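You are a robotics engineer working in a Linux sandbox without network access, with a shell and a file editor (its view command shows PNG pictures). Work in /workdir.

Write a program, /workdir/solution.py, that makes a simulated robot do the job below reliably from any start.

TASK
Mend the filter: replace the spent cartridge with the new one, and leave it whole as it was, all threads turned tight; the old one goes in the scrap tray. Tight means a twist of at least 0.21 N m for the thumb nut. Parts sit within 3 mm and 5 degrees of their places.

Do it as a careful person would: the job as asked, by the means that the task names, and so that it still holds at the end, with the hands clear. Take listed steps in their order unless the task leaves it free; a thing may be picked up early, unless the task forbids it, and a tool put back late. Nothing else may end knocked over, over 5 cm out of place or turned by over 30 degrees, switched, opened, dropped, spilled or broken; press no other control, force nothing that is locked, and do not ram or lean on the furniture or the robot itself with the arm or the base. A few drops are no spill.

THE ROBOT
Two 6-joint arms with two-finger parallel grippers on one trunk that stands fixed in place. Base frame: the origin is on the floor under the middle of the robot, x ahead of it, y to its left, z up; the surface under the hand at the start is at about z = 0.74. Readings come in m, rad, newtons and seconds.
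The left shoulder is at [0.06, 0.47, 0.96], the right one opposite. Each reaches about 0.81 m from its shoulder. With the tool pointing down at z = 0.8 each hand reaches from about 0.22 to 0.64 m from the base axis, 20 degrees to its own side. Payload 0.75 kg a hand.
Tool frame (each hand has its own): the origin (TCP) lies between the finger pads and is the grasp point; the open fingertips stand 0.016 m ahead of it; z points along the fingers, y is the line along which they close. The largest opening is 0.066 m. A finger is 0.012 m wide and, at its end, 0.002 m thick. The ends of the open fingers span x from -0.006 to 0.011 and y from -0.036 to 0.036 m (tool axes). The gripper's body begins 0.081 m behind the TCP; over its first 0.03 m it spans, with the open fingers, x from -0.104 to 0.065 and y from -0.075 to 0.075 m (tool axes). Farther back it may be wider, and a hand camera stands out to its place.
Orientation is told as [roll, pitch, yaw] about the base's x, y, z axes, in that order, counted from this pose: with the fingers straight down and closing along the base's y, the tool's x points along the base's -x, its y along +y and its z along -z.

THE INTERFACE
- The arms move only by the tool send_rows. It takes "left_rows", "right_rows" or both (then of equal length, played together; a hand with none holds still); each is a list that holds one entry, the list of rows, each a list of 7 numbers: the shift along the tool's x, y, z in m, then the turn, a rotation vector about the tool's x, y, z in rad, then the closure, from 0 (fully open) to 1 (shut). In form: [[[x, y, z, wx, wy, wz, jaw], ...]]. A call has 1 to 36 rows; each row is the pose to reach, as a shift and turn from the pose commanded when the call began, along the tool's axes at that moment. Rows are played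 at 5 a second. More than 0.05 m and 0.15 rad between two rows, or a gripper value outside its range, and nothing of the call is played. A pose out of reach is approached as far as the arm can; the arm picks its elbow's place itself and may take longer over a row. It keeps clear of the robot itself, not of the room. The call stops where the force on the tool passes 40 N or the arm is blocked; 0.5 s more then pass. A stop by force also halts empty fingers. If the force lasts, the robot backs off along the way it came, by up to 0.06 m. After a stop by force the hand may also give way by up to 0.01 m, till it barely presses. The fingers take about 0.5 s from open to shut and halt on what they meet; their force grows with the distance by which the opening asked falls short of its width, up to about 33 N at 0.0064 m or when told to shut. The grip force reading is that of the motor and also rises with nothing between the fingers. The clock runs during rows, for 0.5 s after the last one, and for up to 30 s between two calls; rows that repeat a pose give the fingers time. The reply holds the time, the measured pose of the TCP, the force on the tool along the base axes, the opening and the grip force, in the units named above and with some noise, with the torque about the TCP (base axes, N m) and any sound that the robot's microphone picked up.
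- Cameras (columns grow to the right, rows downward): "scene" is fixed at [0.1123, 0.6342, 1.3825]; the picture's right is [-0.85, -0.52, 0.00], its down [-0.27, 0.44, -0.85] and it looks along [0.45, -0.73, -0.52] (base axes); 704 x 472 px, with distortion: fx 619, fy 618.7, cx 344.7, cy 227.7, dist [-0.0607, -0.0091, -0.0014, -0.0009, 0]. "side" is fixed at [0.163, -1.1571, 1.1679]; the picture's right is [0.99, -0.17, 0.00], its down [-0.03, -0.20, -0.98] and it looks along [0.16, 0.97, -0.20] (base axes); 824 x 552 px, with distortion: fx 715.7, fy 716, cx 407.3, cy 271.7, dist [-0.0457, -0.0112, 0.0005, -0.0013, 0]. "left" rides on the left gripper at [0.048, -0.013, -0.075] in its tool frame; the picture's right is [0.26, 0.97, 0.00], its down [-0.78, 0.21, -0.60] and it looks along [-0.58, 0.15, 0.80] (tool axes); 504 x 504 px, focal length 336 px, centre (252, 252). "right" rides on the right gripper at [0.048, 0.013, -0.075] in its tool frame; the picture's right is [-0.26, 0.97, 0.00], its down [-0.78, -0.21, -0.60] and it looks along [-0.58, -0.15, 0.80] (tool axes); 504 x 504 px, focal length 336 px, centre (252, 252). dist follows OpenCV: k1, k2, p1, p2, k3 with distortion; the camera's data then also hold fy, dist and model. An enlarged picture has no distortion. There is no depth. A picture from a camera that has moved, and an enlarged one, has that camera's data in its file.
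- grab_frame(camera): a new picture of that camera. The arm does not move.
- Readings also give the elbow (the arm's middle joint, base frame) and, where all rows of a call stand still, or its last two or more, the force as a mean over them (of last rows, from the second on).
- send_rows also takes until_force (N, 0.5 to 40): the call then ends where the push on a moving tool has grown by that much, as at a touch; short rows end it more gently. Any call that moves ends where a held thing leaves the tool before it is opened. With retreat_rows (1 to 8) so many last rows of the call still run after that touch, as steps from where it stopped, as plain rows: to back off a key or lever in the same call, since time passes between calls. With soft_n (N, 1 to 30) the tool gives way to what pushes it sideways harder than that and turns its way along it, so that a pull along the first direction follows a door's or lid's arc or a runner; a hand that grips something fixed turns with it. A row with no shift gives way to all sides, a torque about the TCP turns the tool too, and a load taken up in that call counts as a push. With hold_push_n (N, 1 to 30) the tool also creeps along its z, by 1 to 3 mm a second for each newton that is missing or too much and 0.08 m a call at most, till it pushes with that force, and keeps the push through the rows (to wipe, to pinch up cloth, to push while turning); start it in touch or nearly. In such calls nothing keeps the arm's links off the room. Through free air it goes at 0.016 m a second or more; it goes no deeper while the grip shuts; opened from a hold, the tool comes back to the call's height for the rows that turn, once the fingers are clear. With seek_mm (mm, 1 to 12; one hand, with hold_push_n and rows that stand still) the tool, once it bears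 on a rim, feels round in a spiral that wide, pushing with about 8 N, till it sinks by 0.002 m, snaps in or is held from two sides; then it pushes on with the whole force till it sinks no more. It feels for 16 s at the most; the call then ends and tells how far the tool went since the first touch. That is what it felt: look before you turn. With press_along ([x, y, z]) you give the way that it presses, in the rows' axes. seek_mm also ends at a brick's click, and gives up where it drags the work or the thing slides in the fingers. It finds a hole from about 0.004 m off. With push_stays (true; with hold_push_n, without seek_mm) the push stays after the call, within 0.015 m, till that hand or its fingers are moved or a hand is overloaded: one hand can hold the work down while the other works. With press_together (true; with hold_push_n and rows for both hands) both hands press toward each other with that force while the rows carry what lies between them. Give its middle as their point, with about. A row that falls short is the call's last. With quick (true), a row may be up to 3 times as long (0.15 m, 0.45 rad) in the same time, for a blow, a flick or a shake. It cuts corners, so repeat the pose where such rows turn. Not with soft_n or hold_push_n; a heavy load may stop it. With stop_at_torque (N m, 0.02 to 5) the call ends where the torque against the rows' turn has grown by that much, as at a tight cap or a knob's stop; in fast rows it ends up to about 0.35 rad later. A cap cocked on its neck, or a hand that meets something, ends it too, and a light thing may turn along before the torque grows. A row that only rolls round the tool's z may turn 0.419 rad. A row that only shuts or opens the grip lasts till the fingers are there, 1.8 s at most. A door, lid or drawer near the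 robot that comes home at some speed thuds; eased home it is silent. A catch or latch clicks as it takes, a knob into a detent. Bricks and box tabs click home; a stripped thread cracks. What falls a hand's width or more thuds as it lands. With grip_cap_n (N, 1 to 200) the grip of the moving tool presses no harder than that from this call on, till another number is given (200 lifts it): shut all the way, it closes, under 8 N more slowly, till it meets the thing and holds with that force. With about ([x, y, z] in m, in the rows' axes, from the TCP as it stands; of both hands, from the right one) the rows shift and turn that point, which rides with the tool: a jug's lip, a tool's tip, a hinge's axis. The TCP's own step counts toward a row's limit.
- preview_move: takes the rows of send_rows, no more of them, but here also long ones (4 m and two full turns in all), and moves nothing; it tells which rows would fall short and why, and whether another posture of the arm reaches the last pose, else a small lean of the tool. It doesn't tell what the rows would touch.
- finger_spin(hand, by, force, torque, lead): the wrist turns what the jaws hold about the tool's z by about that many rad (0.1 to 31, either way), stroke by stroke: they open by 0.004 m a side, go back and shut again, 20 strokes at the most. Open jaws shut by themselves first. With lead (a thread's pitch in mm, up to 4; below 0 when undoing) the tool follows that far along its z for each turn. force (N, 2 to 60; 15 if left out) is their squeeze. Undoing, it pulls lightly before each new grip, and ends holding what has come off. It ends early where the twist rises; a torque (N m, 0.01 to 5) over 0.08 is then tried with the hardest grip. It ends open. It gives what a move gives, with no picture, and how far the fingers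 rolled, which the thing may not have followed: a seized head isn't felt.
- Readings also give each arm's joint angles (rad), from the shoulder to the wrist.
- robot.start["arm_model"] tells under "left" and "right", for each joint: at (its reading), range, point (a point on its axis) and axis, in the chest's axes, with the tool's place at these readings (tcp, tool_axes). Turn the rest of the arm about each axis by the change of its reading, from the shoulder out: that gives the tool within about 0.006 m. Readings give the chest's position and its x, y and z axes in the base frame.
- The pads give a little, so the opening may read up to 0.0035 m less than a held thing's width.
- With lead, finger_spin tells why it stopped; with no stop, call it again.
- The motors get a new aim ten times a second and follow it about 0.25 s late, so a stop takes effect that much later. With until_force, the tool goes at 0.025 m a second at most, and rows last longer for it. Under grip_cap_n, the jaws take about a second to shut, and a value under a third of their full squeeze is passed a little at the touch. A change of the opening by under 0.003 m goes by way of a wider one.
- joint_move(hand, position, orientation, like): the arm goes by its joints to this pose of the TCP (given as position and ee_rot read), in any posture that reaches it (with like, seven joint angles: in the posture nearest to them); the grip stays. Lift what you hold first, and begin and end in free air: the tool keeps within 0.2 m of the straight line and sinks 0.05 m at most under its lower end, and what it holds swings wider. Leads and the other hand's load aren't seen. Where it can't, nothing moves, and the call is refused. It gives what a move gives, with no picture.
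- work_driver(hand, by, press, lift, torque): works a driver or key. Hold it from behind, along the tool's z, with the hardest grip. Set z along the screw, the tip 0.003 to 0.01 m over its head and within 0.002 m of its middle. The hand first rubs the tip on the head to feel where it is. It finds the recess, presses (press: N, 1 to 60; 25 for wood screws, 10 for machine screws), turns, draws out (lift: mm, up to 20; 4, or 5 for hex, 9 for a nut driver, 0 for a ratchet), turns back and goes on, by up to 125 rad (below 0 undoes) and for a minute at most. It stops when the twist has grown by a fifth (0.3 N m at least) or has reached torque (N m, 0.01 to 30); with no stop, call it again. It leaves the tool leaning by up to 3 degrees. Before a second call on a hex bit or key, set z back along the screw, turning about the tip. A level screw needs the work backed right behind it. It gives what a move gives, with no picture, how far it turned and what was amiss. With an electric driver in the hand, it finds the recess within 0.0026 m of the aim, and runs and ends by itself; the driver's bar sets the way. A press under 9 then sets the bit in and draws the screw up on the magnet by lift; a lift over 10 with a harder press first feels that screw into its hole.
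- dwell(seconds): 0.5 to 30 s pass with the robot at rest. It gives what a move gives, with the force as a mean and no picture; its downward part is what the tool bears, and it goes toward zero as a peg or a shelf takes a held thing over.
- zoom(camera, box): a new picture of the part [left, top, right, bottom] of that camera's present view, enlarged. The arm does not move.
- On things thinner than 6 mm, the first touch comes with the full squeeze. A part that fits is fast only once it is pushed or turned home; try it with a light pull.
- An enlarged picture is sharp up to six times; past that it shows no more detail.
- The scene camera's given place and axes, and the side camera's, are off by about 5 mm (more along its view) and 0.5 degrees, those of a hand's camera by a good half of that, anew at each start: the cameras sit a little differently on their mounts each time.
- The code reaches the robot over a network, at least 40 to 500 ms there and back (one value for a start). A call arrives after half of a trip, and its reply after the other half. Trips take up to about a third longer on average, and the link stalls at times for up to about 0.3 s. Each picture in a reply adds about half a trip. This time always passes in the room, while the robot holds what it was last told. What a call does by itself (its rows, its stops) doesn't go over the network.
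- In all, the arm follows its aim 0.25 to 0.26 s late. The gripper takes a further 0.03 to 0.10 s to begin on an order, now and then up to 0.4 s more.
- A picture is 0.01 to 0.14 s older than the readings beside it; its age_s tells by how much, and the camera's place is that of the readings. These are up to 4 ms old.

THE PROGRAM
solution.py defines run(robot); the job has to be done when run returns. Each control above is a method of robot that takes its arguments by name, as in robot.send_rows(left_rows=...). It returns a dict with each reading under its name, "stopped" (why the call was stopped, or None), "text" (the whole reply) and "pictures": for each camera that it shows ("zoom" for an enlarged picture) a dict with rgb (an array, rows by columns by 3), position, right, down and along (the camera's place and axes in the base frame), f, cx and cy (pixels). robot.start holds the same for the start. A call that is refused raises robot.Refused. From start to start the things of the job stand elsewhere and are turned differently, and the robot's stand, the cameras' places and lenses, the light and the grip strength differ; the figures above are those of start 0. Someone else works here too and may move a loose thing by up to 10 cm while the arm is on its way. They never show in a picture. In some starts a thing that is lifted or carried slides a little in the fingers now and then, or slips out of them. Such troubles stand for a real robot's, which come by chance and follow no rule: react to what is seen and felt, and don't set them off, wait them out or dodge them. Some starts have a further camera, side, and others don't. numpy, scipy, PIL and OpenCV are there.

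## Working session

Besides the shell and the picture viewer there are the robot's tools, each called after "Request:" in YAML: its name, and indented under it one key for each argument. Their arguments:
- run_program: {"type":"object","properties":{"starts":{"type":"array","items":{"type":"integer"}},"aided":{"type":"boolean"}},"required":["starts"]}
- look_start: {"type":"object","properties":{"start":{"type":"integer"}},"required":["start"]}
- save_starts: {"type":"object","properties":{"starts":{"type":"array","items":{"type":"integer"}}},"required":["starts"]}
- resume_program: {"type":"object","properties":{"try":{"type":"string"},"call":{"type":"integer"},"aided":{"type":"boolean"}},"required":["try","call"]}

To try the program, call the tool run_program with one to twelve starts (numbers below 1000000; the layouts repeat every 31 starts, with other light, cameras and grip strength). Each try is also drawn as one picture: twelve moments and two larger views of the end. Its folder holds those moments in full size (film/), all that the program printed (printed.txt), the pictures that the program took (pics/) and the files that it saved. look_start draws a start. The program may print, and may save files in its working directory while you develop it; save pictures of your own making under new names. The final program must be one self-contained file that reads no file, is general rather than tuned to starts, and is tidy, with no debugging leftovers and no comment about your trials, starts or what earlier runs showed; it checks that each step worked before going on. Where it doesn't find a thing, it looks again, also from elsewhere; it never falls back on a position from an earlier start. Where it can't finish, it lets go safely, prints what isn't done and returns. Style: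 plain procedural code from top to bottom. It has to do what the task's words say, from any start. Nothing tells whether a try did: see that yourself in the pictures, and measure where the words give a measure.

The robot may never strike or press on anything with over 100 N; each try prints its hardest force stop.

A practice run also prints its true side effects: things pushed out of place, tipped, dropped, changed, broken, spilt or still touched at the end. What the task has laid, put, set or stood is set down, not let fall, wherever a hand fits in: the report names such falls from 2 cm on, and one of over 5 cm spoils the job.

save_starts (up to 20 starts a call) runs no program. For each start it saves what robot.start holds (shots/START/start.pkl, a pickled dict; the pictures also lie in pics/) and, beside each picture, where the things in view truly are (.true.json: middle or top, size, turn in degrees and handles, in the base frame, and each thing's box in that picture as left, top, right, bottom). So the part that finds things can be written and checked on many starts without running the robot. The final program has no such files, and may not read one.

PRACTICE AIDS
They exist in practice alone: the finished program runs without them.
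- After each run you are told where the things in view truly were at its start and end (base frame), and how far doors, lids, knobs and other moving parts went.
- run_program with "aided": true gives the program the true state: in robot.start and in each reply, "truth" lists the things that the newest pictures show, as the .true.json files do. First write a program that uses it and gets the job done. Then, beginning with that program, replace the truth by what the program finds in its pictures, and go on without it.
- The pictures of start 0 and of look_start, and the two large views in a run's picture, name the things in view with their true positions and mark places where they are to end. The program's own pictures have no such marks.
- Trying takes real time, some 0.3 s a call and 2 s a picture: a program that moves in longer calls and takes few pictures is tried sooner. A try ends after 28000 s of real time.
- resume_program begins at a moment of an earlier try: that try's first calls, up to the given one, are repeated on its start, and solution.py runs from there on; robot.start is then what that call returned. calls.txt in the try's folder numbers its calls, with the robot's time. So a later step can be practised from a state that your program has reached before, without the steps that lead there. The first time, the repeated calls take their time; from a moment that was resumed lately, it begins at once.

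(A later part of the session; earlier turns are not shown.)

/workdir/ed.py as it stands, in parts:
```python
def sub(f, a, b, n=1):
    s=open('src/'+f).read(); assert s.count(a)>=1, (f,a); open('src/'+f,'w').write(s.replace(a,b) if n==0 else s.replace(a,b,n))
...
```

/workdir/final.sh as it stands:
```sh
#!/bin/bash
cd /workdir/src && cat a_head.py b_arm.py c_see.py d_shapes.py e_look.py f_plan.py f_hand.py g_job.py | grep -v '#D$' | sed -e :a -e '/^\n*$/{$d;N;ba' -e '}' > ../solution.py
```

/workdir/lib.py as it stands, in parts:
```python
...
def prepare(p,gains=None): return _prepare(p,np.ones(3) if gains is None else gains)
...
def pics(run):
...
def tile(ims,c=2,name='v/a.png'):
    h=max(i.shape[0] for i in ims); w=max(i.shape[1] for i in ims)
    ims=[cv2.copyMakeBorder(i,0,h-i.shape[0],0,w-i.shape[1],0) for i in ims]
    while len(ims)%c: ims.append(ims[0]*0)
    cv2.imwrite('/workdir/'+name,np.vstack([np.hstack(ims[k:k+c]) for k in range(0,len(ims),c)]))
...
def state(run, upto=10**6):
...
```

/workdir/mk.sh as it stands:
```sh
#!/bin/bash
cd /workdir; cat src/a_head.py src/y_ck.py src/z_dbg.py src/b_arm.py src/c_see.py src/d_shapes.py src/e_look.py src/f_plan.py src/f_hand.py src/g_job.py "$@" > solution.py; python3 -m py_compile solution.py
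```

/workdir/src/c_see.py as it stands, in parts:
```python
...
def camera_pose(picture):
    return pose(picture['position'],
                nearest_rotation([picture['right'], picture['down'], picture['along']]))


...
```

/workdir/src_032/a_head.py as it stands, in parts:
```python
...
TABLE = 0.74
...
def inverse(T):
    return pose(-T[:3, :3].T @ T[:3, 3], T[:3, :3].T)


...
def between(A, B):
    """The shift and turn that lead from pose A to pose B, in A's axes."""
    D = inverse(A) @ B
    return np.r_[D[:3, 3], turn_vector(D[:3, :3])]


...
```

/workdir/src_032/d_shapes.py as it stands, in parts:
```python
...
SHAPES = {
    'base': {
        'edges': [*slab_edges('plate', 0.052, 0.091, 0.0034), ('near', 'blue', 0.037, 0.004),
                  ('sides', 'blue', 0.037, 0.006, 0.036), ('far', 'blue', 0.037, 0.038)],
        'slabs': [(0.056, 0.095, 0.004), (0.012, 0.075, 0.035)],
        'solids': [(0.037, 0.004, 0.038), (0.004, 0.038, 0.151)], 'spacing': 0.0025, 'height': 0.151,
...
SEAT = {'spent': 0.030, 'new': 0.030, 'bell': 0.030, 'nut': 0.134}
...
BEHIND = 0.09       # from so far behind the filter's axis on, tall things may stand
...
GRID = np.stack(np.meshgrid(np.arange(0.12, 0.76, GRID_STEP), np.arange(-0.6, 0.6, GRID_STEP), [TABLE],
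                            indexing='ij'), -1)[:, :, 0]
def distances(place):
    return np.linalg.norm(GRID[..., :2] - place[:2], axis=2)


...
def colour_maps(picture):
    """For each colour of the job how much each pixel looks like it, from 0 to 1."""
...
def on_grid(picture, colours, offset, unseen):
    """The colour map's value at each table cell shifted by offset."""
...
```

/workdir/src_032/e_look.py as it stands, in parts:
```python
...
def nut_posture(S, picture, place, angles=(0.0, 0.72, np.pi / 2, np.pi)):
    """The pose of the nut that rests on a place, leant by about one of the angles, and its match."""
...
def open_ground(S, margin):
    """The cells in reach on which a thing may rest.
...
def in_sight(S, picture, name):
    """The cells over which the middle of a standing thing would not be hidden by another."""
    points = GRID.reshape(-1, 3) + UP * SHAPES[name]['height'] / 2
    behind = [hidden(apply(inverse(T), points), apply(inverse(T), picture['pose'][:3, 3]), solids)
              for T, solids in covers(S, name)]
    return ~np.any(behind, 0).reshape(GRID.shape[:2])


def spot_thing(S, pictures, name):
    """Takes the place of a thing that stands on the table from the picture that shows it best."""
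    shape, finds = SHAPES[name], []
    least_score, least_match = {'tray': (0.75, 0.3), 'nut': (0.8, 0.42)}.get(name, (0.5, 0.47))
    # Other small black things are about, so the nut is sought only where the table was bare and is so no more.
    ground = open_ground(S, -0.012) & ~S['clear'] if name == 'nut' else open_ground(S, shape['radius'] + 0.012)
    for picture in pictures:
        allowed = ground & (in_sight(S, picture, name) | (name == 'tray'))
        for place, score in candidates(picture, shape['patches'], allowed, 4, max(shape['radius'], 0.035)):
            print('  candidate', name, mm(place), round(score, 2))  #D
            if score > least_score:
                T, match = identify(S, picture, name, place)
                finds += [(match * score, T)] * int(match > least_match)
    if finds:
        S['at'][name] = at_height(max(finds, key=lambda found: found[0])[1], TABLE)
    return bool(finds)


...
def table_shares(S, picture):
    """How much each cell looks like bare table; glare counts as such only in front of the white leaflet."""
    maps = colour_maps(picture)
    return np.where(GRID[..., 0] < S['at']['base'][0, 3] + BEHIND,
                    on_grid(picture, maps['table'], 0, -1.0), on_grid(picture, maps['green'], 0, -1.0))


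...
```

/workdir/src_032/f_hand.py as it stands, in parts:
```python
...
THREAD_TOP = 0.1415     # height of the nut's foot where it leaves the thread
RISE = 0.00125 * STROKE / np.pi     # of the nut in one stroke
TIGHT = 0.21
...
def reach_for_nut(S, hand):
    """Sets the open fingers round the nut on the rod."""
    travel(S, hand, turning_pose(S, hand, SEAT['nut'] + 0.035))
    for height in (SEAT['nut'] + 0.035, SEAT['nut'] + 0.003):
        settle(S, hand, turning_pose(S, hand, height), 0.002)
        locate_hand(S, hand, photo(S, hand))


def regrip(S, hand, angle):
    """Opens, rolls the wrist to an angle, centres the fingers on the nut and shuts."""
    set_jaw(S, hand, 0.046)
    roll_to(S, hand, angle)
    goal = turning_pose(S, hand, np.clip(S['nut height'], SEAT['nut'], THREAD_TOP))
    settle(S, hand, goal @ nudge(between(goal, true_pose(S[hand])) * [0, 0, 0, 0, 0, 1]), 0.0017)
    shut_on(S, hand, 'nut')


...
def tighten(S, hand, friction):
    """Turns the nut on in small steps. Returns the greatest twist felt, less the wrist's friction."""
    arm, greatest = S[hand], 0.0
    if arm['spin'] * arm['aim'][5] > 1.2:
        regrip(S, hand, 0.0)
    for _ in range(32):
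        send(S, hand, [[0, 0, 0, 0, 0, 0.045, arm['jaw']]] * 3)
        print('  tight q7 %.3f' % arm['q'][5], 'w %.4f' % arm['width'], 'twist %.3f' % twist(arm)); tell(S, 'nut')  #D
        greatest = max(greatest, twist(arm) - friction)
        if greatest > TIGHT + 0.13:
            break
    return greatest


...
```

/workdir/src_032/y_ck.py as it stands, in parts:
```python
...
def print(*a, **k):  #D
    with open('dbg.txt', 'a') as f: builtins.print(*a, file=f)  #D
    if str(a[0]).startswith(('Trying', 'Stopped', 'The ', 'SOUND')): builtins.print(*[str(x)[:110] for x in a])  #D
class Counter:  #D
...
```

```bash
cd /workdir && sed -n 40,60p lib.py; ls -t t[0-9]*.py | head -5; for f in $(ls -t t[0-9]*.py | head -3); do echo "--- $f"; cat $f; done; grep -n "#D" src/e_look.py | cut -c1-200
```

```text
        if P[n]['name']=='survey':
            q=prepare(P[n],S['gains']['right' if P[n]['on tool'][1,3]>0 else 'left']); q['pose']=P[n]['pose']; q['masked']=P[n]['masked']; group.append(q)
        if group and (n+1 not in P or P[n+1]['name']!='survey' or n==upto):
            sh=np.max([table_shares(S,p) for p in group],0); S['clear']=np.where(sh<0,S['clear'],sh>0.5); S['bare']=S['bare']|S['clear']; group=[]
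        S['at']={k:v.copy() for k,v in P[n]['things'].items()}
    S['mounted']={k:v[2,3]-TABLE for k,v in S['at'].items() if k in SEAT and gap(v[:3,3],S['at']['base'][:3,3])<1e-6}
    return S,P
t50.py
t49.py
t48.py
t47.py
t46.py
--- t50.py
from lib import *
import lib,builtins
lib.print=lambda *a,**k: None
for d in sorted(sum([glob.glob('runs/%s_*'%p) for p in sys.argv[2:]],[]))[int(sys.argv[1])::2]:
    S,_=pickle.load(open(d+'/ck_step0.pkl','rb')); res=[]; nut=None
    L=pickle.load(open(d+'/log.pkl','rb'))
    for e in L:
        if e['kind']=='truth' and e['name']=='thumb nut': nut=e
        if e['kind']=='pic' and e['name']=='on rod?' and 'bell' in e['things'] and gap(e['things']['bell'][:3,3],e['things']['base'][:3,3])<1e-5:
            p=e['pic']; p['rgb']=cv2.imdecode(p['rgb'],-1); q=prepare(p,S['gains']['right' if p['on tool'][1,3]>0 else 'left']); q['pose']=p['pose']; q['masked']=cv2.imdecode(p['masked'],-1)
            S['at']=e['things']; axis=S['at']['base'][:3,3]; top=UP*(SEAT['nut']+0.004)
            pl=candidates(q,[(c,pt+top) for c,pt in SHAPES['nut']['patches']],distances(axis)<0.035,1)
            res.append(('ON' if nut['centre'][2]>0.85 else 'off',round(float(pl[0][1]),2) if pl else 0))
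    builtins.print(d[5:],res,flush=True)
--- t49.py
import pickle,glob,sys,numpy as np
N={'nut':'thumb nut','bell':'filter bell','spent':'spent cartridge','new':'new cartridge'}
for d in sorted(glob.glob('runs/0[123]*_*')):
    try: L=pickle.load(open(d+'/log.pkl','rb'))
    except Exception: continue
    L=[e for e in L if isinstance(e,dict)]; last={}; touched={}; out=[]
    for e in L:
        if e.get('kind')=='move' and e.get('holds'): touched[N[e['holds']]]=True
        if e.get('kind')=='truth':
            k=e['name']; c=np.array(e['centre'])
            if k in last and not touched.get(k) and np.linalg.norm(c-last[k][0])>0.02 and abs(c[2]-last[k][0][2])<0.003 and e['tilt']==last[k][2]==0: out.append('%s %d-%d %dmm'%(k,last[k][1],e['t'],1e3*np.linalg.norm(c-last[k][0])))
            last[k]=(c,e['t'],e['tilt']); touched[k]=False
    if out: print(d[5:],out)
--- t48.py
import pickle,glob,sys,numpy as np
for d in sorted(glob.glob('runs/0[123]*_*')):
    try: L=pickle.load(open(d+'/log.pkl','rb'))
    except Exception: continue
    L=[e for e in L if isinstance(e,dict)]
    N={'nut':'thumb nut','bell':'filter bell','spent':'spent cartridge','new':'new cartridge'}
    base=next((e['centre'] for e in L if e.get('name')=='filter bell' and e['kind']=='truth'),None)
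    if base is None: continue
    for i,e in enumerate(L):
        if e.get('kind')=='move' and e['stopped'] and 'left the tool' in e['stopped'] and e.get('holds'):
            prev=[x for x in L[:i] if x.get('kind')=='move'][-1]
            after=[x for x in L[i:] if x.get('kind')=='truth' and x['name']==N[e['holds']]][:3]
            print(d[5:],e['holds'],'t %d'%e['t'],e['stopped'][11:17],'from',np.round((prev['tcp'][:3,3]-np.r_[base[:2],0.74])*1e3).astype(int),'to',np.round((e['tcp'][:3,3]-np.r_[base[:2],0.74])*1e3).astype(int),'->',after and (np.round((after[-1]['centre']-np.r_[base[:2],0.74])*1e3).astype(int).tolist(),after[-1]['tilt']))
17:    print('mount', hand, mm(between(arm['read'], T)), round(match, 2))  #D
65:    before = true_pose(arm)  #D
71:    print('  hand', hand, 'fix', mm(miss(true_pose(arm), before)), 'match %.2f' % match, count); show(S, picture, 'locate')  #D
101:    print('filter', T if T is None else mm(T[:3, 3]), round(match, 2), count)  #D
132:    print('  see', name, mm(miss(T, expected))[:5], 'match %.2f' % match, count, 'lean %.2f low %.3f' % (lean(T), lowest(name, T) - TABLE))  #D
146:    print('  tray fit', mm(T[:3, 3]), 'yaw %.2f match %.2f' % (np.arctan2(T[1, 0], T[0, 0]), match), count)  #D
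162:    print('  posture', [(int(m), round(float(lean(T)), 2), round(float(k), 2)) for m, T, k in sorted(finds, key=lambda f: -f[0])[:4]])  #D
206:            print('  candidate', name, mm(place), round(score, 2))  #D
234:    print('  fallen', [(round(m, 2), mm(middle(name, T))) for m, T in sorted(finds, key=lambda f: -f[0])[:3]])  #D
256:        show(S, pictures[-1], 'survey')  #D
285:    print('  ground', colour, len(shares), round(float(shares.mean()), 2) if len(shares) else None)  #D
```

```bash
cd /workdir && export OPENBLAS_NUM_THREADS=1 && cat > t51.py <<'E'
from lib import *
import lib, json, builtins
run='035_start315'
P=pics(run); ns=[n for n in sorted(P) if P[n]['name']=='survey']; builtins.print(ns)
S,P=state(run,ns[8])
S['at'].pop('nut'); S['mounted'].pop('nut',None)
def load(n):
    d='runs/033_start315/pics/'+n
    c=json.load(open(d+'.json')); c=c.get('camera',c)
    p=dict(c,rgb=cv2.imread(d+'.png')[:,:,::-1].copy()); q=prepare(p,S['gains'][n[4:]])
    ref=min((P[k] for k in P if (P[k]['on tool'][1,3]>0)==(n[4:]=='right')),key=lambda r:np.linalg.norm(between(camera_pose(r),q['pose'])*[3,3,3,1,1,1]))
    q['pose']=ref['pose']@inverse(camera_pose(ref))@q['pose']; q['masked']=ref['masked'].copy(); return q
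ims=[]
for group in (['103_left','105_left','107_left'],['120_left','123_left','125_left'],['136_left','138_left','141_left','143_left']):
    G=[load(n) for n in group]
    sh=np.max([table_shares(S,p) for p in G],0); S['clear']=np.where(sh<0,S['clear'],sh>0.5); S['bare']=S['bare']|S['clear']
    builtins.print(group, spot_thing(S,G,'nut'), S['at'].get('nut',np.eye(4))[:3,3]); S['at'].pop('nut',None)
    g=open_ground(S,-0.012)&~S['clear']
    im=np.dstack([S['bare']*120,S['clear']*120,g*255]).astype(np.uint8)[::-1,::-1]
    ims.append(cv2.resize(im,None,fx=4,fy=4,interpolation=cv2.INTER_NEAREST))
tile(ims,2)
E
python3 t51.py
```

```text
[3, 4, 5, 8, 9, 10, 11, 12, 13, 20, 21, 22, 31, 32, 33, 42, 43, 44]
  candidate nut [420.0, 165.0, 740.0] 0.7
  candidate nut [418.3, 70.0, 740.0] 0.64
  candidate nut [475.0, 65.0, 740.0] 0.57
  candidate nut [435.0, 460.0, 740.0] 0.86
  posture []
  candidate nut [440.0, 550.0, 740.0] 0.78
  candidate nut [415.0, 172.5, 740.0] 0.76
  candidate nut [447.5, 57.5, 740.0] 0.55
  candidate nut [557.5, 480.0, 740.0] 0.9
  posture [(43, 1.74, 0.52), (10, 0.67, 0.39)]
  candidate nut [430.0, 465.0, 740.0] 0.81
  posture []
  candidate nut [425.0, 565.0, 740.0] 0.76
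['103_left', '105_left', '107_left'] True [0.558 0.48  0.74 ]
  candidate nut [420.0, 165.0, 740.0] 0.68
  candidate nut [417.5, 70.0, 740.0] 0.65
  candidate nut [467.5, 70.0, 740.0] 0.56
  candidate nut [435.0, 460.0, 740.0] 0.84
  posture []
  candidate nut [440.0, 550.0, 740.0] 0.77
  candidate nut [416.7, 171.7, 740.0] 0.73
  candidate nut [450.0, 55.0, 740.0] 0.54
  candidate nut [560.0, 480.0, 740.0] 0.92
  posture [(44, 1.73, 0.53), (15, 0.52, 0.39), (12, 0.69, 0.38)]
  candidate nut [430.0, 465.0, 740.0] 0.75
  candidate nut [426.7, 566.7, 740.0] 0.68
['120_left', '123_left', '125_left'] True [0.56 0.48 0.74]
  candidate nut [440.0, 550.0, 740.0] 0.67
  candidate nut [582.5, 465.0, 740.0] 0.66
  candidate nut [440.0, 455.0, 740.0] 0.6
  candidate nut [375.0, 560.0, 740.0] 0.55
  candidate nut [450.0, 545.0, 740.0] 0.86
  posture []
  candidate nut [440.0, 455.0, 740.0] 0.74
  candidate nut [370.0, 460.0, 740.0] 0.65
  candidate nut [375.0, 560.0, 740.0] 0.6
  candidate nut [450.0, 450.0, 740.0] 0.86
  posture []
  candidate nut [370.0, 460.0, 740.0] 0.74
  candidate nut [475.0, 45.0, 740.0] 0.68
  candidate nut [445.0, 360.0, 740.0] 0.66
  candidate nut [406.7, 86.7, 740.0] 0.65
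['136_left', '138_left', '141_left', '143_left'] False [0. 0. 0.]
```

View /workdir/v/a.png

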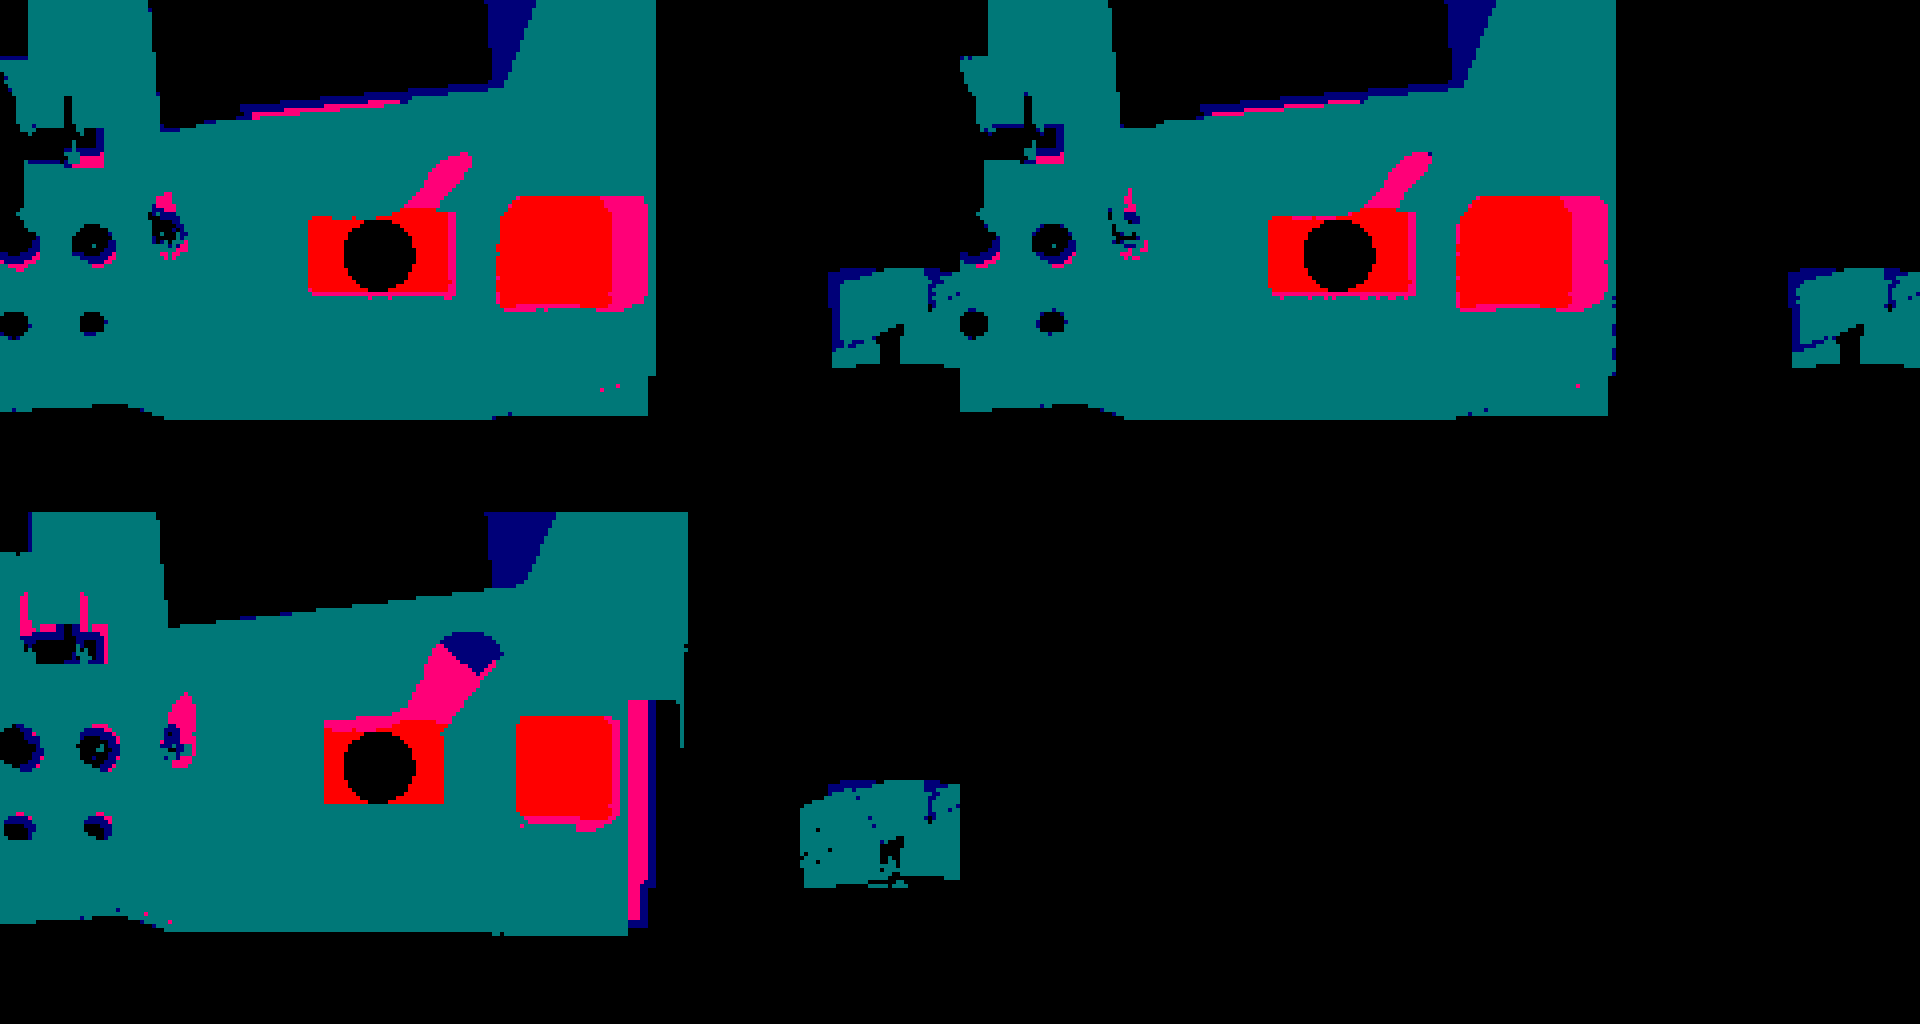

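```bash
cd /workdir && export OPENBLAS_NUM_THREADS=1 && cat > t52.py <<'E'
from lib import *
import lib, json, builtins
run='035_start315'
P=pics(run); ns=[n for n in sorted(P) if P[n]['name']=='survey']
S,P=state(run,ns[5])
ims=[]
for n in ns[:12]:
    hand='right' if P[n]['on tool'][1,3]>0 else 'left'
    q=prepare(P[n],S['gains'][hand]); q['pose']=P[n]['pose']; q['masked']=P[n]['masked']
    sh=table_shares(S,q)
    near=distances(np.array([0.56,0.48]))<0.012
    builtins.print(n,hand,q['pose'][:3,3],np.round(sh[near].mean(),2),np.round(sh[near].max(),2))
    if sh[near].max()>=0:
        im=np.dstack([(sh<0)*120,np.maximum(sh,0)*200,near*255]).astype(np.uint8)[::-1,::-1][:, :120]
        ims.append(cv2.resize(im,None,fx=4,fy=4,interpolation=cv2.INTER_NEAREST)); cv2.putText(ims[-1],str(n),(5,20),0,0.7,(255,255,255),2)
        ims.append(q['rgb'][:,:,::-1].copy())
tile(ims[:8],4)
E
python3 t52.py; grep "hand left fix\|hand right fix" runs/035_start315/dbg.txt | head -12
```

```text
3 right [ 0.19  -0.243  1.112] 1.0 1.0
4 right [ 0.269 -0.311  1.109] -1.0 -1.0
5 right [ 0.315 -0.405  1.108] -1.0 -1.0
8 left [0.192 0.244 1.118] -1.0 -1.0
9 left [0.271 0.311 1.116] -1.0 -1.0
10 left [0.316 0.406 1.115] 0.15 1.0
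11 left [0.192 0.243 1.116] -1.0 -1.0
12 left [0.271 0.313 1.114] -1.0 -1.0
13 left [0.315 0.406 1.114] 0.14 1.0
20 left [0.191 0.243 1.117] -1.0 -1.0
21 left [0.27  0.313 1.115] -1.0 -1.0
22 left [0.316 0.406 1.114] 0.06 0.5
  hand right fix [3.0, 2.5, 3.8, 30.2, 27.1, -66.5] match 0.53 446
  hand right fix [-0.1, 0.4, -0.0, 0.2, -0.4, -0.2] match 0.53 447
  hand left fix [7.3, -2.5, 0.8, 51.7, -101.8, -91.0] match 0.58 434
  hand left fix [0.1, 0.0, 0.3, 0.0, -0.6, 0.7] match 0.58 435
  hand left fix [-1.0, -2.6, -0.7, 2.6, 0.3, 0.5] match 0.53 425
  hand left fix [0.4, -0.1, -0.5, 2.9, 0.7, 0.8] match 0.55 384
  hand left fix [0.4, 1.8, 1.3, -2.2, 1.8, 0.8] match 0.58 424
  hand right fix [-2.0, -3.7, 0.1, -0.3, -3.2, 0.1] match 0.55 416
  hand left fix [-0.3, 0.6, 0.9, -2.2, 1.2, 0.3] match 0.63 387
  hand left fix [-0.5, 0.4, -0.8, -3.7, -2.3, -1.2] match 0.61 414
  hand left fix [-0.0, -0.3, -0.5, 2.9, -4.2, 0.3] match 0.58 413
```

View /workdir/v/a.png

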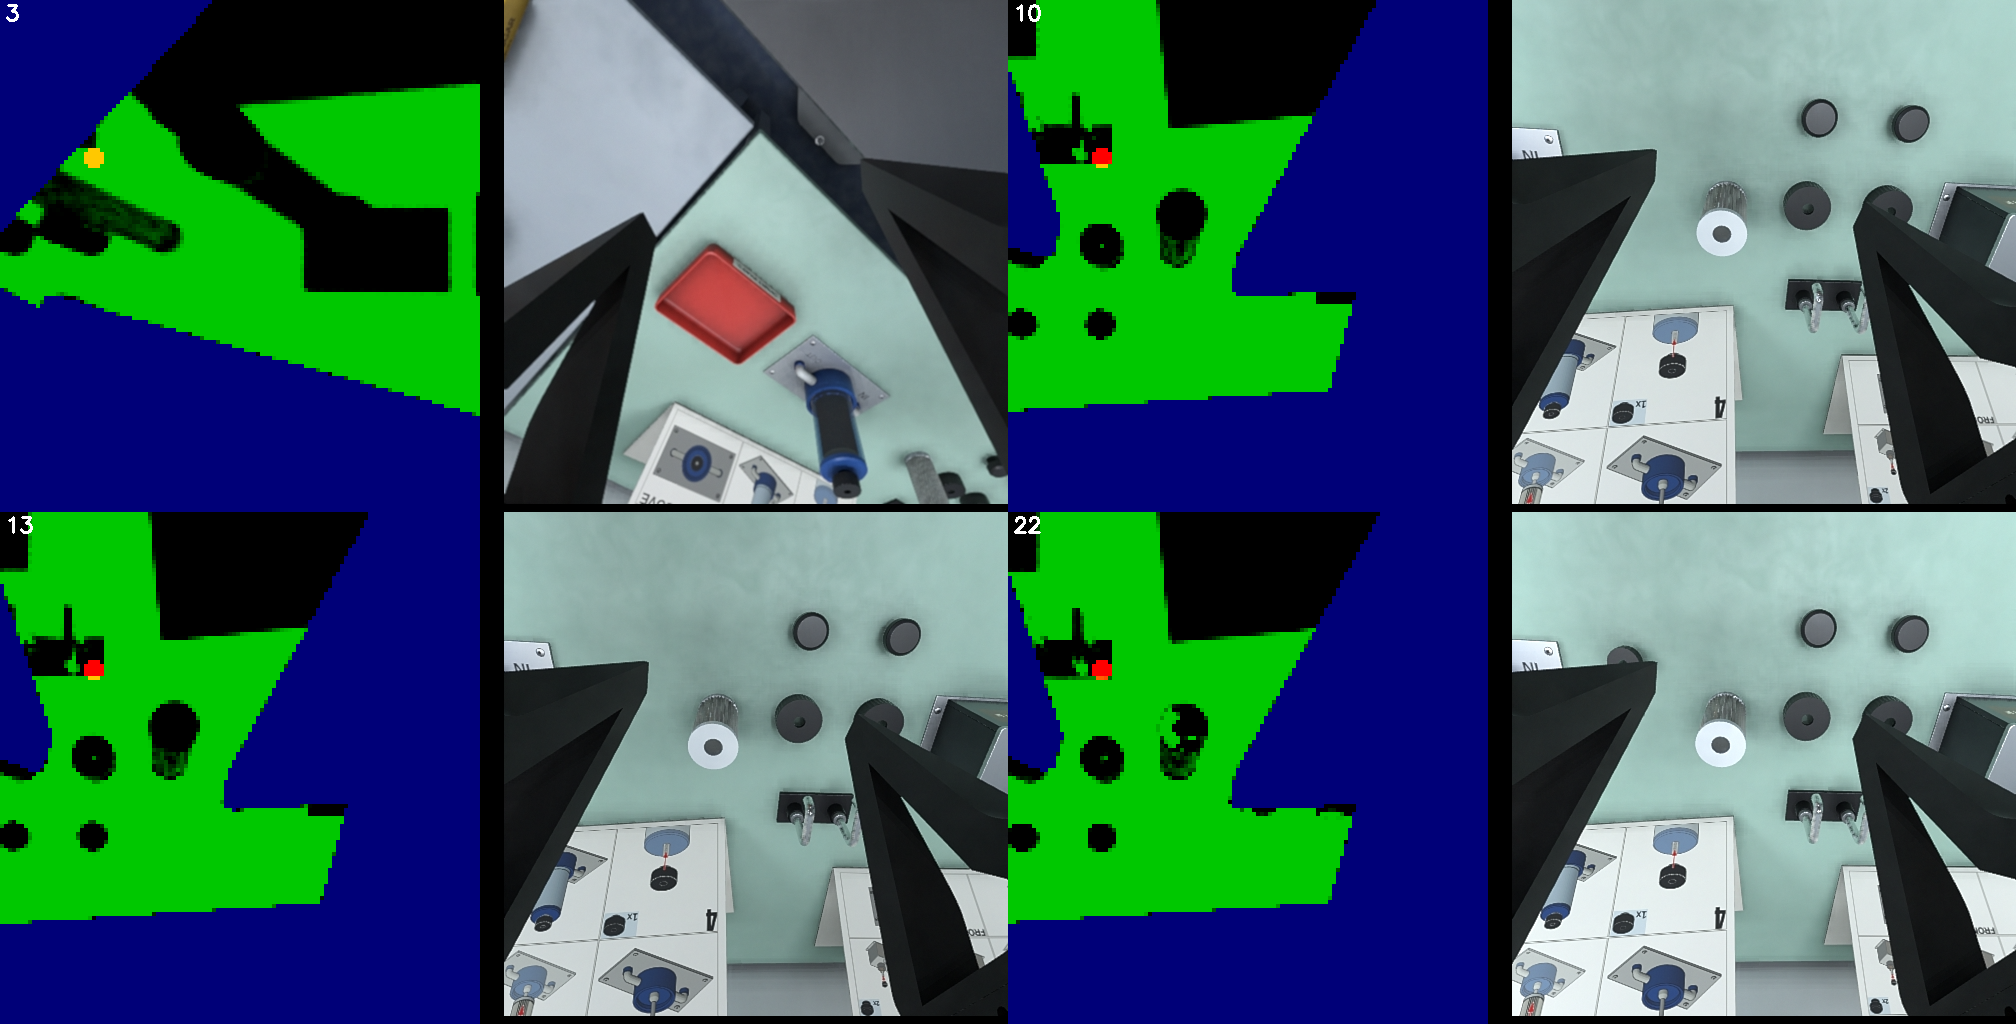

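```bash
cd /workdir && export OPENBLAS_NUM_THREADS=1 && cat > t53.py <<'E'
from lib import *
import lib, builtins
lib.print=lambda *a,**k: None
RANGES=(9,0.55,0.48)
dirs=sorted(sum([glob.glob('runs/%s_*'%p) for p in sys.argv[2:]],[]))[int(sys.argv[1])::2]
for d in dirs:
    try: S,_=pickle.load(open(d+'/ck_step0.pkl','rb')); L=pickle.load(open(d+'/log.pkl','rb'))
    except Exception: continue
    L=[e for e in L if isinstance(e,dict)]
    tb=next((e['centre'] for e in L if e.get('name')=='filter bell' and e['kind']=='truth'),None)
    if tb is None: continue
    off=S['at']['base'][:3,3]-np.r_[tb[:2],TABLE]
    st={r:dict(clear=False,bare=False) for r in RANGES}
    idx=[i for i,e in enumerate(L) if e['kind']=='pic']; groups=[]; 
    for i in idx:
        if L[i]['name']=='survey':
            hand=L[i]['pic']['on tool'][1,3]>0
            if groups and L[groups[-1][-1]]['n']==L[i]['n']-1 and (L[groups[-1][-1]]['pic']['on tool'][1,3]>0)==hand and len(groups[-1])<3: groups[-1].append(i)
            else: groups.append([i])
    out=[]
    for gi,g in enumerate(groups):
        G=[]
        for i in g:
            p=L[i]['pic']; p['rgb']=cv2.imdecode(p['rgb'],-1); q=prepare(p,S['gains']['right' if p['on tool'][1,3]>0 else 'left']); q['pose']=p['pose']; q['masked']=cv2.imdecode(p['masked'],-1); G.append(q)
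        S['at']={k:v for k,v in L[g[-1]]['things'].items() if k!='nut'}
        nut=[e for e in L[:g[-1]] if e['kind']=='truth' and e['name']=='thumb nut'][-1]
        c=np.array(nut['centre'])+off; ontable=0.745<c[2]<0.775
        shs=[table_shares(S,p) for p in G]
        score=[]
        if gi>=2:
            for p in G:
                maps=colour_maps(p)
                sh=[np.mean([on_grid(p,maps[col],pt,0.3) for pt in pts],0) for col,pts in SHAPES['nut']['patches']]
                score.append(np.prod(sh,0)**(1/3)*in_sight(S,p,'nut'))
        for r in RANGES:
            sh=np.max([np.where(distances(p['pose'][:3,3])<r,s,-1) for p,s in zip(G,shs)],0)
            T=st[r]; T['clear']=np.where(sh<0,T['clear'],sh>0.5); T['bare']=T['bare']|T['clear']; S.update(T)
            if gi<2: continue
            ground=open_ground(S,-0.012)&~S['clear']
            near=(distances(c)<0.035)&ontable
            tp=max((s*ground*near).max() for s in score) if ontable else -1
            fps=[]
            for p,s in zip(G,score):
                s=s*ground*~near
                for _ in range(3):
                    b=np.unravel_index(s.argmax(),s.shape)
                    if s[b]>0.8:
                        m=nut_posture(S,p,GRID[b])[1]; fps.append((round(float(s[b]),2),round(float(m),2),np.round(GRID[b][:2]-off[:2]-tb[:2],2).tolist()))
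                    s=s*(distances(GRID[b])>0.035)
            out.append((r,gi,round(float(tp),2),fps,np.round(c[:2]-off[:2],2).tolist()))
    pickle.dump(out,open('v/t53_%s.pkl'%d[5:],'wb'))
E
rm -f v/t53_*; (timeout 570 python3 t53.py 0 035 031 030 029 024 023 & timeout 570 python3 t53.py 1 035 031 030 029 024 023; wait); ls v/t53_* | wc -l
cat > t54.py <<'E'
import pickle,glob,collections
fp=collections.defaultdict(list); n=collections.Counter(); tps=collections.defaultdict(dict)
for f in sorted(glob.glob('v/t53_*')):
    for r,gi,tp,fps,c in pickle.load(open(f,'rb')):
        n[r]+=1
        if tp>=0: tps[r][f[6:-4],gi,tuple(c)]=tp
        fp[r]+=[(f[6:-4],gi,*x) for x in fps]
for r in n:
    print(r,n[r],'colour FPs',len(fp[r]),'full FPs',[x for x in fp[r] if x[3]>0.42],'TP',sum(v>0.8 for v in tps[r].values()),'of',len(tps[r]))
    print('   lost',[k for k,v in tps[r].items() if v<=0.8<tps[9][k]]); print('   gained',[k for k,v in tps[r].items() if v>0.8>=tps[9][k]])
E
python3 t54.py
```

```text
0Traceback (most recent call last):
  File "/workdir/t53.py", line 24, in <module>
    p=L[i]['pic']; p['rgb']=cv2.imdecode(p['rgb'],-1); q=prepare(p,S['gains']['right' if p['on tool'][1,3]>0 else 'left']); q['pose']=p['pose']; q['masked']=cv2.imdecode(p['masked'],-1); G.append(q)
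                                                                   ~^^^^^^^^^
KeyError: 'gains'
Traceback (most recent call last):
  File "/workdir/t53.py", line 24, in <module>
    p=L[i]['pic']; p['rgb']=cv2.imdecode(p['rgb'],-1); q=prepare(p,S['gains']['right' if p['on tool'][1,3]>0 else 'left']); q['pose']=p['pose']; q['masked']=cv2.imdecode(p['masked'],-1); G.append(q)
                                                                   ~^^^^^^^^^
KeyError: 'gains'
ls: cannot access 'v/t53_*': No such file or directory
```

```bash
cd /workdir && export OPENBLAS_NUM_THREADS=1 && sed -i "s|^    L=\[e for e in L if isinstance(e,dict)\]|    L=[e for e in L if isinstance(e,dict)]; S['gains']={h:colour_gains({'rgb':cv2.imread(d+'/pics/000_%s.png'%h)[:,:,::-1].copy()}) for h in HANDS} if 'gains' not in S else S['gains']|" t53.py && (timeout 560 python3 t53.py 0 035 031 030 029 024 023 & timeout 560 python3 t53.py 1 035 031 030 029 024 023; wait); ls v/t53_* | wc -l; python3 t54.py | cut -c1-1500
```

```text
62
9 399 colour FPs 322 full FPs [('023_start1', 2, 0.82, 0.49, [-0.02, -0.05]), ('023_start19', 2, 0.82, 0.47, [0.13, 0.11]), ('023_start23', 3, 0.8, 0.7, [0.22, 0.28]), ('023_start27', 4, 0.91, 0.56, [0.26, 0.25]), ('023_start27', 5, 0.91, 0.56, [0.27, 0.25]), ('023_start36', 2, 0.89, 0.52, [0.12, 0.36]), ('023_start36', 3, 0.9, 0.52, [0.12, 0.36]), ('023_start4', 2, 0.82, 0.57, [0.12, 0.35]), ('023_start4', 3, 0.81, 0.6, [0.12, 0.35]), ('024_start62', 2, 0.81, 0.43, [0.16, -0.15]), ('024_start62', 8, 0.91, 0.6, [0.26, 0.29]), ('024_start66', 3, 0.83, 0.47, [-0.01, 0.06]), ('024_start67', 2, 0.83, 0.43, [0.0, 0.43]), ('024_start67', 2, 0.92, 0.55, [0.12, 0.36]), ('024_start67', 3, 0.89, 0.56, [0.12, 0.35]), ('024_start68', 2, 0.85, 0.48, [0.22, -0.18]), ('024_start68',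 3, 0.81, 0.54, [0.18, -0.13]), ('024_start68', 3, 0.82, 0.5, [0.22, -0.17]), ('024_start68', 4, 0.85, 0.43, [0.2, 0.31]), ('024_start68', 5, 0.92, 0.45, [0.21, 0.31]), ('024_start69', 2, 0.8, 0.49, [-0.02, 0.05]), ('029_start212', 7, 0.81, 0.47, [-0.02, 0.05]), ('029_start212', 12, 0.8, 0.46, [0.0, 0.43]), ('029_start212', 15, 0.82, 0.54, [-0.08, 0.38]), ('029_start213', 4, 0.88, 0.64, [0.25, 0.26]), ('029_start213', 5, 0.9, 0.58, [0.26, 0.26]), ('029_start230', 3, 0.85, 0.51, [0.12, 0.36]), ('029_start235', 2, 0.83, 0.51, [0.13, 0.11]), ('029_start236', 5, 0.84, 0.44, [0.25, 0.22]), ('029_start62', 5, 0.9, 0.61, [0.26, 0.29]), ('030_start202', 2, 0.99, 0.45, [-0.07, 0.36]), ('030_start202', 2, 0.87, 0.43, [-0.0
   lost []
   gained []
0.55 399 colour FPs 66 full FPs [('023_start1', 2, 0.82, 0.49, [-0.02, -0.05]), ('023_start19', 2, 0.82, 0.47, [0.13, 0.11]), ('023_start47', 2, 0.82, 0.5, [0.14, -0.16]), ('024_start66', 3, 0.83, 0.47, [-0.01, 0.06]), ('024_start68', 3, 0.81, 0.54, [0.18, -0.13]), ('024_start69', 2, 0.8, 0.49, [-0.02, 0.05]), ('029_start212', 7, 0.81, 0.47, [-0.02, 0.05]), ('029_start235', 2, 0.83, 0.51, [0.13, 0.11]), ('030_start203', 2, 0.8, 0.47, [-0.02, 0.05]), ('030_start203', 3, 0.8, 0.44, [-0.02, 0.05]), ('030_start203', 4, 0.82, 0.46, [-0.02, 0.05]), ('030_start204', 2, 0.89, 0.5, [-0.05, 0.36]), ('030_start204', 3, 0.89, 0.53, [-0.05, 0.35]), ('030_start209', 2, 0.83, 0.46, [-0.01, -0.05]), ('030_start209', 3, 0.81, 0.51, [-0.01, -0.06]), ('030_start211', 2, 0.82, 0.47, [-0.02, 0.06]), ('030_start211', 5, 0.8, 0.57, [-0.11, 0.23]), ('030_start211', 8, 0.81, 0.48, [-0.01, 0.05]), ('030_start211', 9, 0.81, 0.51, [-0.01, 0.06]), ('030_start215', 8, 0.81, 0.52, [0.12, 0.43]), ('030_start216', 3, 0.85, 0.44, [-0.01, 0.07]), ('030_start216', 6, 0.99,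 0.74, [-0.16, -0.03]), ('030_start216', 8, 0.8, 0.45, [-0.01, 0.07]), ('031_start81', 4, 0.87, 0.45, [-0.02, 0.06]), ('031_start82', 5, 0.91, 0.48, [-0.12, 0.46]), ('031_start82', 6, 0.9, 0.49, [-0.12, 0.46]), ('031_start82', 7, 0.91, 0.48, [-0.13, 0.47]), ('031_start82', 10, 0.91, 0.48, [-0.12, 0.46]), ('031_start82', 11, 0.89, 0.5, [-0.12, 0.47]), ('031_start82', 12, 0.89, 0.49, [-0.12, 0.46]), ('031_start85', 2, 0.82, 0.45, [0.16, 0.15]), 
   lost []
   gained []
0.48 399 colour FPs 59 full FPs [('023_start1', 2, 0.82, 0.49, [-0.02, -0.05]), ('023_start19', 2, 0.82, 0.47, [0.13, 0.11]), ('024_start66', 3, 0.83, 0.47, [-0.01, 0.06]), ('024_start69', 2, 0.8, 0.49, [-0.02, 0.05]), ('029_start212', 7, 0.81, 0.47, [-0.02, 0.05]), ('029_start235', 2, 0.83, 0.51, [0.13, 0.11]), ('030_start203', 2, 0.8, 0.47, [-0.02, 0.05]), ('030_start203', 3, 0.8, 0.44, [-0.02, 0.05]), ('030_start203', 4, 0.82, 0.46, [-0.02, 0.05]), ('030_start209', 2, 0.83, 0.46, [-0.01, -0.05]), ('030_start209', 3, 0.81, 0.51, [-0.01, -0.06]), ('030_start211', 2, 0.82, 0.47, [-0.02, 0.06]), ('030_start211', 8, 0.81, 0.48, [-0.01, 0.05]), ('030_start211', 9, 0.81, 0.51, [-0.01, 0.06]), ('030_start215', 8, 0.81, 0.52, [0.12, 0.43]), ('030_start216', 3, 0.85, 0.44, [-0.01, 0.07]), ('030_start216', 6, 0.99, 0.74, [-0.16, -0.03]), ('030_start216', 8, 0.8, 0.45, [-0.01, 0.07]), ('031_start81', 4, 0.87, 0.45, [-0.02, 0.06]), ('031_start82', 5, 0.91, 0.48, [-0.12, 0.46]), ('031_start82', 6, 0.9, 0.49, [-0.12, 0.46]), ('031_start82', 7, 0.91, 0.48, [-0.13, 0.47]), ('031_start82', 10, 0.91, 0.48, [-0.12, 0.46]), ('031_start82', 11, 0.89, 0.5, [-0.12, 0.47]), ('031_start82', 12, 0.89, 0.49, [-0.12, 0.46]), ('031_start86', 2, 0.83, 0.53, [0.12, 0.12])] TP 302 of 316
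   lost []
   gained []
```

```bash
cd /workdir && python3 - <<'E'
import pickle,glob,numpy as np
tp=[];fp=[]
for f in sorted(glob.glob('v/t53_*')):
    for r,gi,t,fps,c in pickle.load(open(f,'rb')):
        if r==0.48:
            if t>=0: tp.append((t,f[6:-4],gi,c))
            fp+=[(x[0],x[1],f[6:-4],gi,x[2],c) for x in fps if x[0]>0.82 and x[1]>0.36]
v=np.array([t[0] for t in tp]); print(np.histogram(v,[0,.5,.7,.8,.85,.9,.95,1.01]))
print([t for t in tp if t[0]<0.9])
for x in sorted(fp,reverse=True): print(x)
E
```

```text
(array([ 11,   0,   3,   0,   9,  26, 267]), array([0.  , 0.5 , 0.7 , 0.8 , 0.85, 0.9 , 0.95, 1.01]))
[(0.3, '023_start4', 4, [0.43, 0.24]), (0.3, '023_start4', 5, [0.43, 0.24]), (0.7, '023_start47', 5, [0.37, 0.02]), (0.88, '029_start212', 8, [0.4, 0.35]), (0.87, '029_start212', 9, [0.4, 0.35]), (0.3, '029_start212', 14, [0.4, 0.35]), (0.88, '030_start208', 7, [0.49, 0.21]), (0.88, '030_start208', 11, [0.49, 0.21]), (0.87, '030_start208', 14, [0.49, 0.21]), (0.3, '030_start215', 6, [0.32, 0.01]), (0.36, '030_start215', 8, [0.32, 0.01]), (0.3, '030_start216', 9, [0.36, 0.03]), (0.3, '030_start216', 10, [0.36, 0.03]), (0.3, '030_start216', 11, [0.36, 0.03]), (0.33, '030_start216', 12, [0.36, 0.03]), (0.87, '031_start205', 3, [0.19, -0.27]), (0.88, '031_start205', 4, [0.19, -0.27]), (0.37, '031_start80', 8, [0.26, -0.19]), (0.3, '031_start81', 4, [0.21, -0.22]), (0.88, '031_start82', 5, [0.38, 0.49]), (0.89, '031_start82', 6, [0.38, 0.49]), (0.77, '031_start82', 8, [0.42, 0.27]), (0.79, '031_start82', 9, [0.42, 0.27])]
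(0.99, 0.74, '030_start216', 6, [-0.16, -0.03], [0.36, 0.03])
(0.91, 0.48, '031_start82', 10, [-0.12, 0.46], [0.42, 0.27])
(0.91, 0.48, '031_start82', 7, [-0.13, 0.47], [0.42, 0.27])
(0.91, 0.48, '031_start82', 5, [-0.12, 0.46], [0.38, 0.49])
(0.9, 0.49, '031_start82', 6, [-0.12, 0.46], [0.38, 0.49])
(0.89, 0.5, '031_start82', 11, [-0.12, 0.47], [0.42, 0.27])
(0.89, 0.49, '031_start82', 12, [-0.12, 0.46], [0.42, 0.27])
(0.87, 0.45, '031_start81', 4, [-0.02, 0.06], [0.21, -0.22])
(0.85, 0.44, '030_start216', 3, [-0.01, 0.07], [0.36, 0.03])
(0.85, 0.42, '031_start82', 12, [-0.12, 0.46], [0.42, 0.27])
(0.85, 0.41, '031_start82', 11, [-0.12, 0.47], [0.42, 0.27])
(0.85, 0.41, '031_start82', 10, [-0.12, 0.46], [0.42, 0.27])
(0.84, 0.41, '031_start82', 6, [-0.12, 0.46], [0.38, 0.49])
(0.84, 0.41, '031_start82', 5, [-0.12, 0.46], [0.38, 0.49])
(0.83, 0.53, '031_start86', 2, [0.12, 0.12], [0.38, -0.08])
(0.83, 0.51, '029_start235', 2, [0.13, 0.11], [0.38, -0.08])
(0.83, 0.47, '024_start66', 3, [-0.01, 0.06], [0.47, 0.22])
(0.83, 0.46, '030_start209', 2, [-0.01, -0.05], [0.43, -0.03])
(0.83, 0.42, '035_start313', 2, [-0.02, 0.05], [0.43, 0.02])
(0.83, 0.41, '031_start82', 7, [-0.12, 0.46], [0.42, 0.27])
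```

```bash
cd /workdir && export OPENBLAS_NUM_THREADS=1 && python3 - <<'E'
from ed import *
sub('e_look.py','''    """How much each cell looks like bare table; glare counts as such only in front of the white leaflet."""
    maps = colour_maps(picture)
    return np.where(GRID[..., 0] < S['at']['base'][0, 3] + BEHIND,
                    on_grid(picture, maps['table'], 0, -1.0), on_grid(picture, maps['green'], 0, -1.0))
''','''    """How much each cell looks like bare table, or -1 where it is unseen or too far off to be placed well.

    Glare counts as table only in front of the white leaflet.
    """
    maps = colour_maps(picture)
    shares = np.where(GRID[..., 0] < S['at']['base'][0, 3] + BEHIND,
                      on_grid(picture, maps['table'], 0, -1.0), on_grid(picture, maps['green'], 0, -1.0))
    return np.where(distances(picture['pose'][:3, 3]) < 0.5, shares, -1.0)
''')
sub('e_look.py',"'nut': (0.8, 0.42)}","'nut': (0.85, 0.42)}")
sub('f_hand.py','''RISE = 0.00125''','''LOWEST_GRIP = 0.138     # a nut with its foot below this is gripped as if here, to keep the fingertips off the bell
RISE = 0.00125''')
sub('f_hand.py',"for height in (SEAT['nut'] + 0.035, SEAT['nut'] + 0.003):","for height in (SEAT['nut'] + 0.035, LOWEST_GRIP):")
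sub('f_hand.py',"np.clip(S['nut height'], SEAT['nut'], THREAD_TOP))","np.clip(S['nut height'], LOWEST_GRIP, THREAD_TOP))")
sub('f_hand.py','''    """Turns the nut on in small steps. Returns the greatest twist felt, less the wrist's friction."""
    arm, greatest = S[hand], 0.0
    if arm['spin'] * arm['aim'][5] > 1.2:
        regrip(S, hand, 0.0)
''','''    """Takes a new grip and turns the nut on in small steps. Returns the greatest twist, less the wrist's friction."""
    arm, greatest = S[hand], 0.0
    regrip(S, hand, 0.0)
''')
E
./mk.sh && for s in 3 7; do timeout 250 python3 mock.py $s | tail -2; done; timeout 250 python3 mock.py 5 slip:nut | tail -3; python3 lint.py | grep -v "{'name'}" | cut -c1-300 | tail -3; sed -n '/^def tighten/,/^# ----/p' src/f_hand.py
```

```text
The thumb nut was tightened with 0.35 N m.
end t 457 {'base': [0.0, 0.0, 0.0], 'new': [-0.0, 0.0, 30.0], 'tray': [-10.0, -215.0, 0.0], 'spent': [-10.0, -215.0, 2.0], 'bell': [-0.0, 0.0, 30.0], 'nut': [0.0, 0.0, 134.0]}
The thumb nut was tightened with 0.35 N m.
end t 471 {'base': [0.0, 0.0, 0.0], 'new': [-0.0, 0.0, 30.0], 'tray': [-10.0, -215.0, 0.0], 'spent': [-10.0, -215.0, 2.0], 'bell': [-0.0, 0.0, 30.0], 'nut': [0.0, 0.0, 134.0]}
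Trying again: the held thing left the tool
The thumb nut was tightened with 0.34 N m.
end t 493 {'base': [0.0, 0.0, 0.0], 'new': [-0.0, 0.0, 30.0], 'tray': [-10.0, -215.0, 0.0], 'spent': [-10.0, -215.0, 2.0], 'bell': [-0.0, 0.0, 30.0], 'nut': [0.0, 0.0, 134.0]}
unused top restore
print unused {'k'}
long [(100, 133), (107, 126), (108, 155), (113, 132), (123, 186), (127, 238), (135, 151), (138, 141), (298, 293), (608, 148), (877, 127), (938, 143), (968, 138), (1246, 176), (1292, 351), (1334, 143), (1429, 140), (1447, 116), (1536, 180), (1548, 118), (1553, 118), (1565, 198), (1747, 175)]
def tighten(S, hand, friction):
    """Takes a new grip and turns the nut on in small steps. Returns the greatest twist, less the wrist's friction."""
    arm, greatest = S[hand], 0.0
    regrip(S, hand, 0.0)
    for _ in range(32):
        send(S, hand, [[0, 0, 0, 0, 0, 0.045, arm['jaw']]] * 3)
        print('  tight q7 %.3f' % arm['q'][5], 'w %.4f' % arm['width'], 'twist %.3f' % twist(arm)); tell(S, 'nut')  #D
        greatest = max(greatest, twist(arm) - friction)
        if greatest > TIGHT + 0.13:
            break
    return greatest


def screw(S, hand):
    """Runs the nut in the fingers down the thread and tightens it. Returns the twist that it then stands."""
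    arm, running = S[hand], []
    for _ in range(14):
        stopped = roll_to(S, hand, STROKE, 0.2, stop_at_torque=0.12)
        print('  on', mm(true_pose(arm)[:3, 3] - S['at']['base'][:3, 3]), 'q7 %.2f' % arm['q'][5], 'w %.4f' % arm['width'], 'twist %.3f' % twist(arm), np.round(arm['wrench'], 2)); tell(S, 'nut')  #D
        S['nut height'] = max(S['nut height'] - RISE, SEAT['nut'])
        if not has_hold(arm, 'nut'):
            raise Mishap('the thumb nut has left the fingers')
        if stopped or twist(arm) > 0.17:
            reached = tighten(S, hand, np.clip(np.median(running or [0.05]), 0.03, 0.1))
            if reached > TIGHT + 0.04:
                return reached
        else:
            running.append(twist(arm))
        regrip(S, hand, -STROKE)
        move(S, hand, shifted(true_pose(arm), -UP * 0.002), pace=0.004)
    raise Mishap('the thumb nut does not turn tight')
```

```bash
cd /workdir && python3 - <<'E'
from ed import *
sub('f_hand.py','"""Takes a new grip and turns the nut on in small steps. Returns the greatest twist, less the wrist\'s friction."""','"""Grips anew and turns the nut on in small steps. Returns the greatest twist, less the wrist\'s friction."""')
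sub('f_hand.py','# a nut with its foot below this is gripped as if here, to keep the fingertips off the bell','# a lower nut is gripped as if its foot were here, to keep the fingertips off the bell')
E
./final.sh && python3 lint.py | grep -v "{'name'}"; ./mk.sh
```

```text
long []
```

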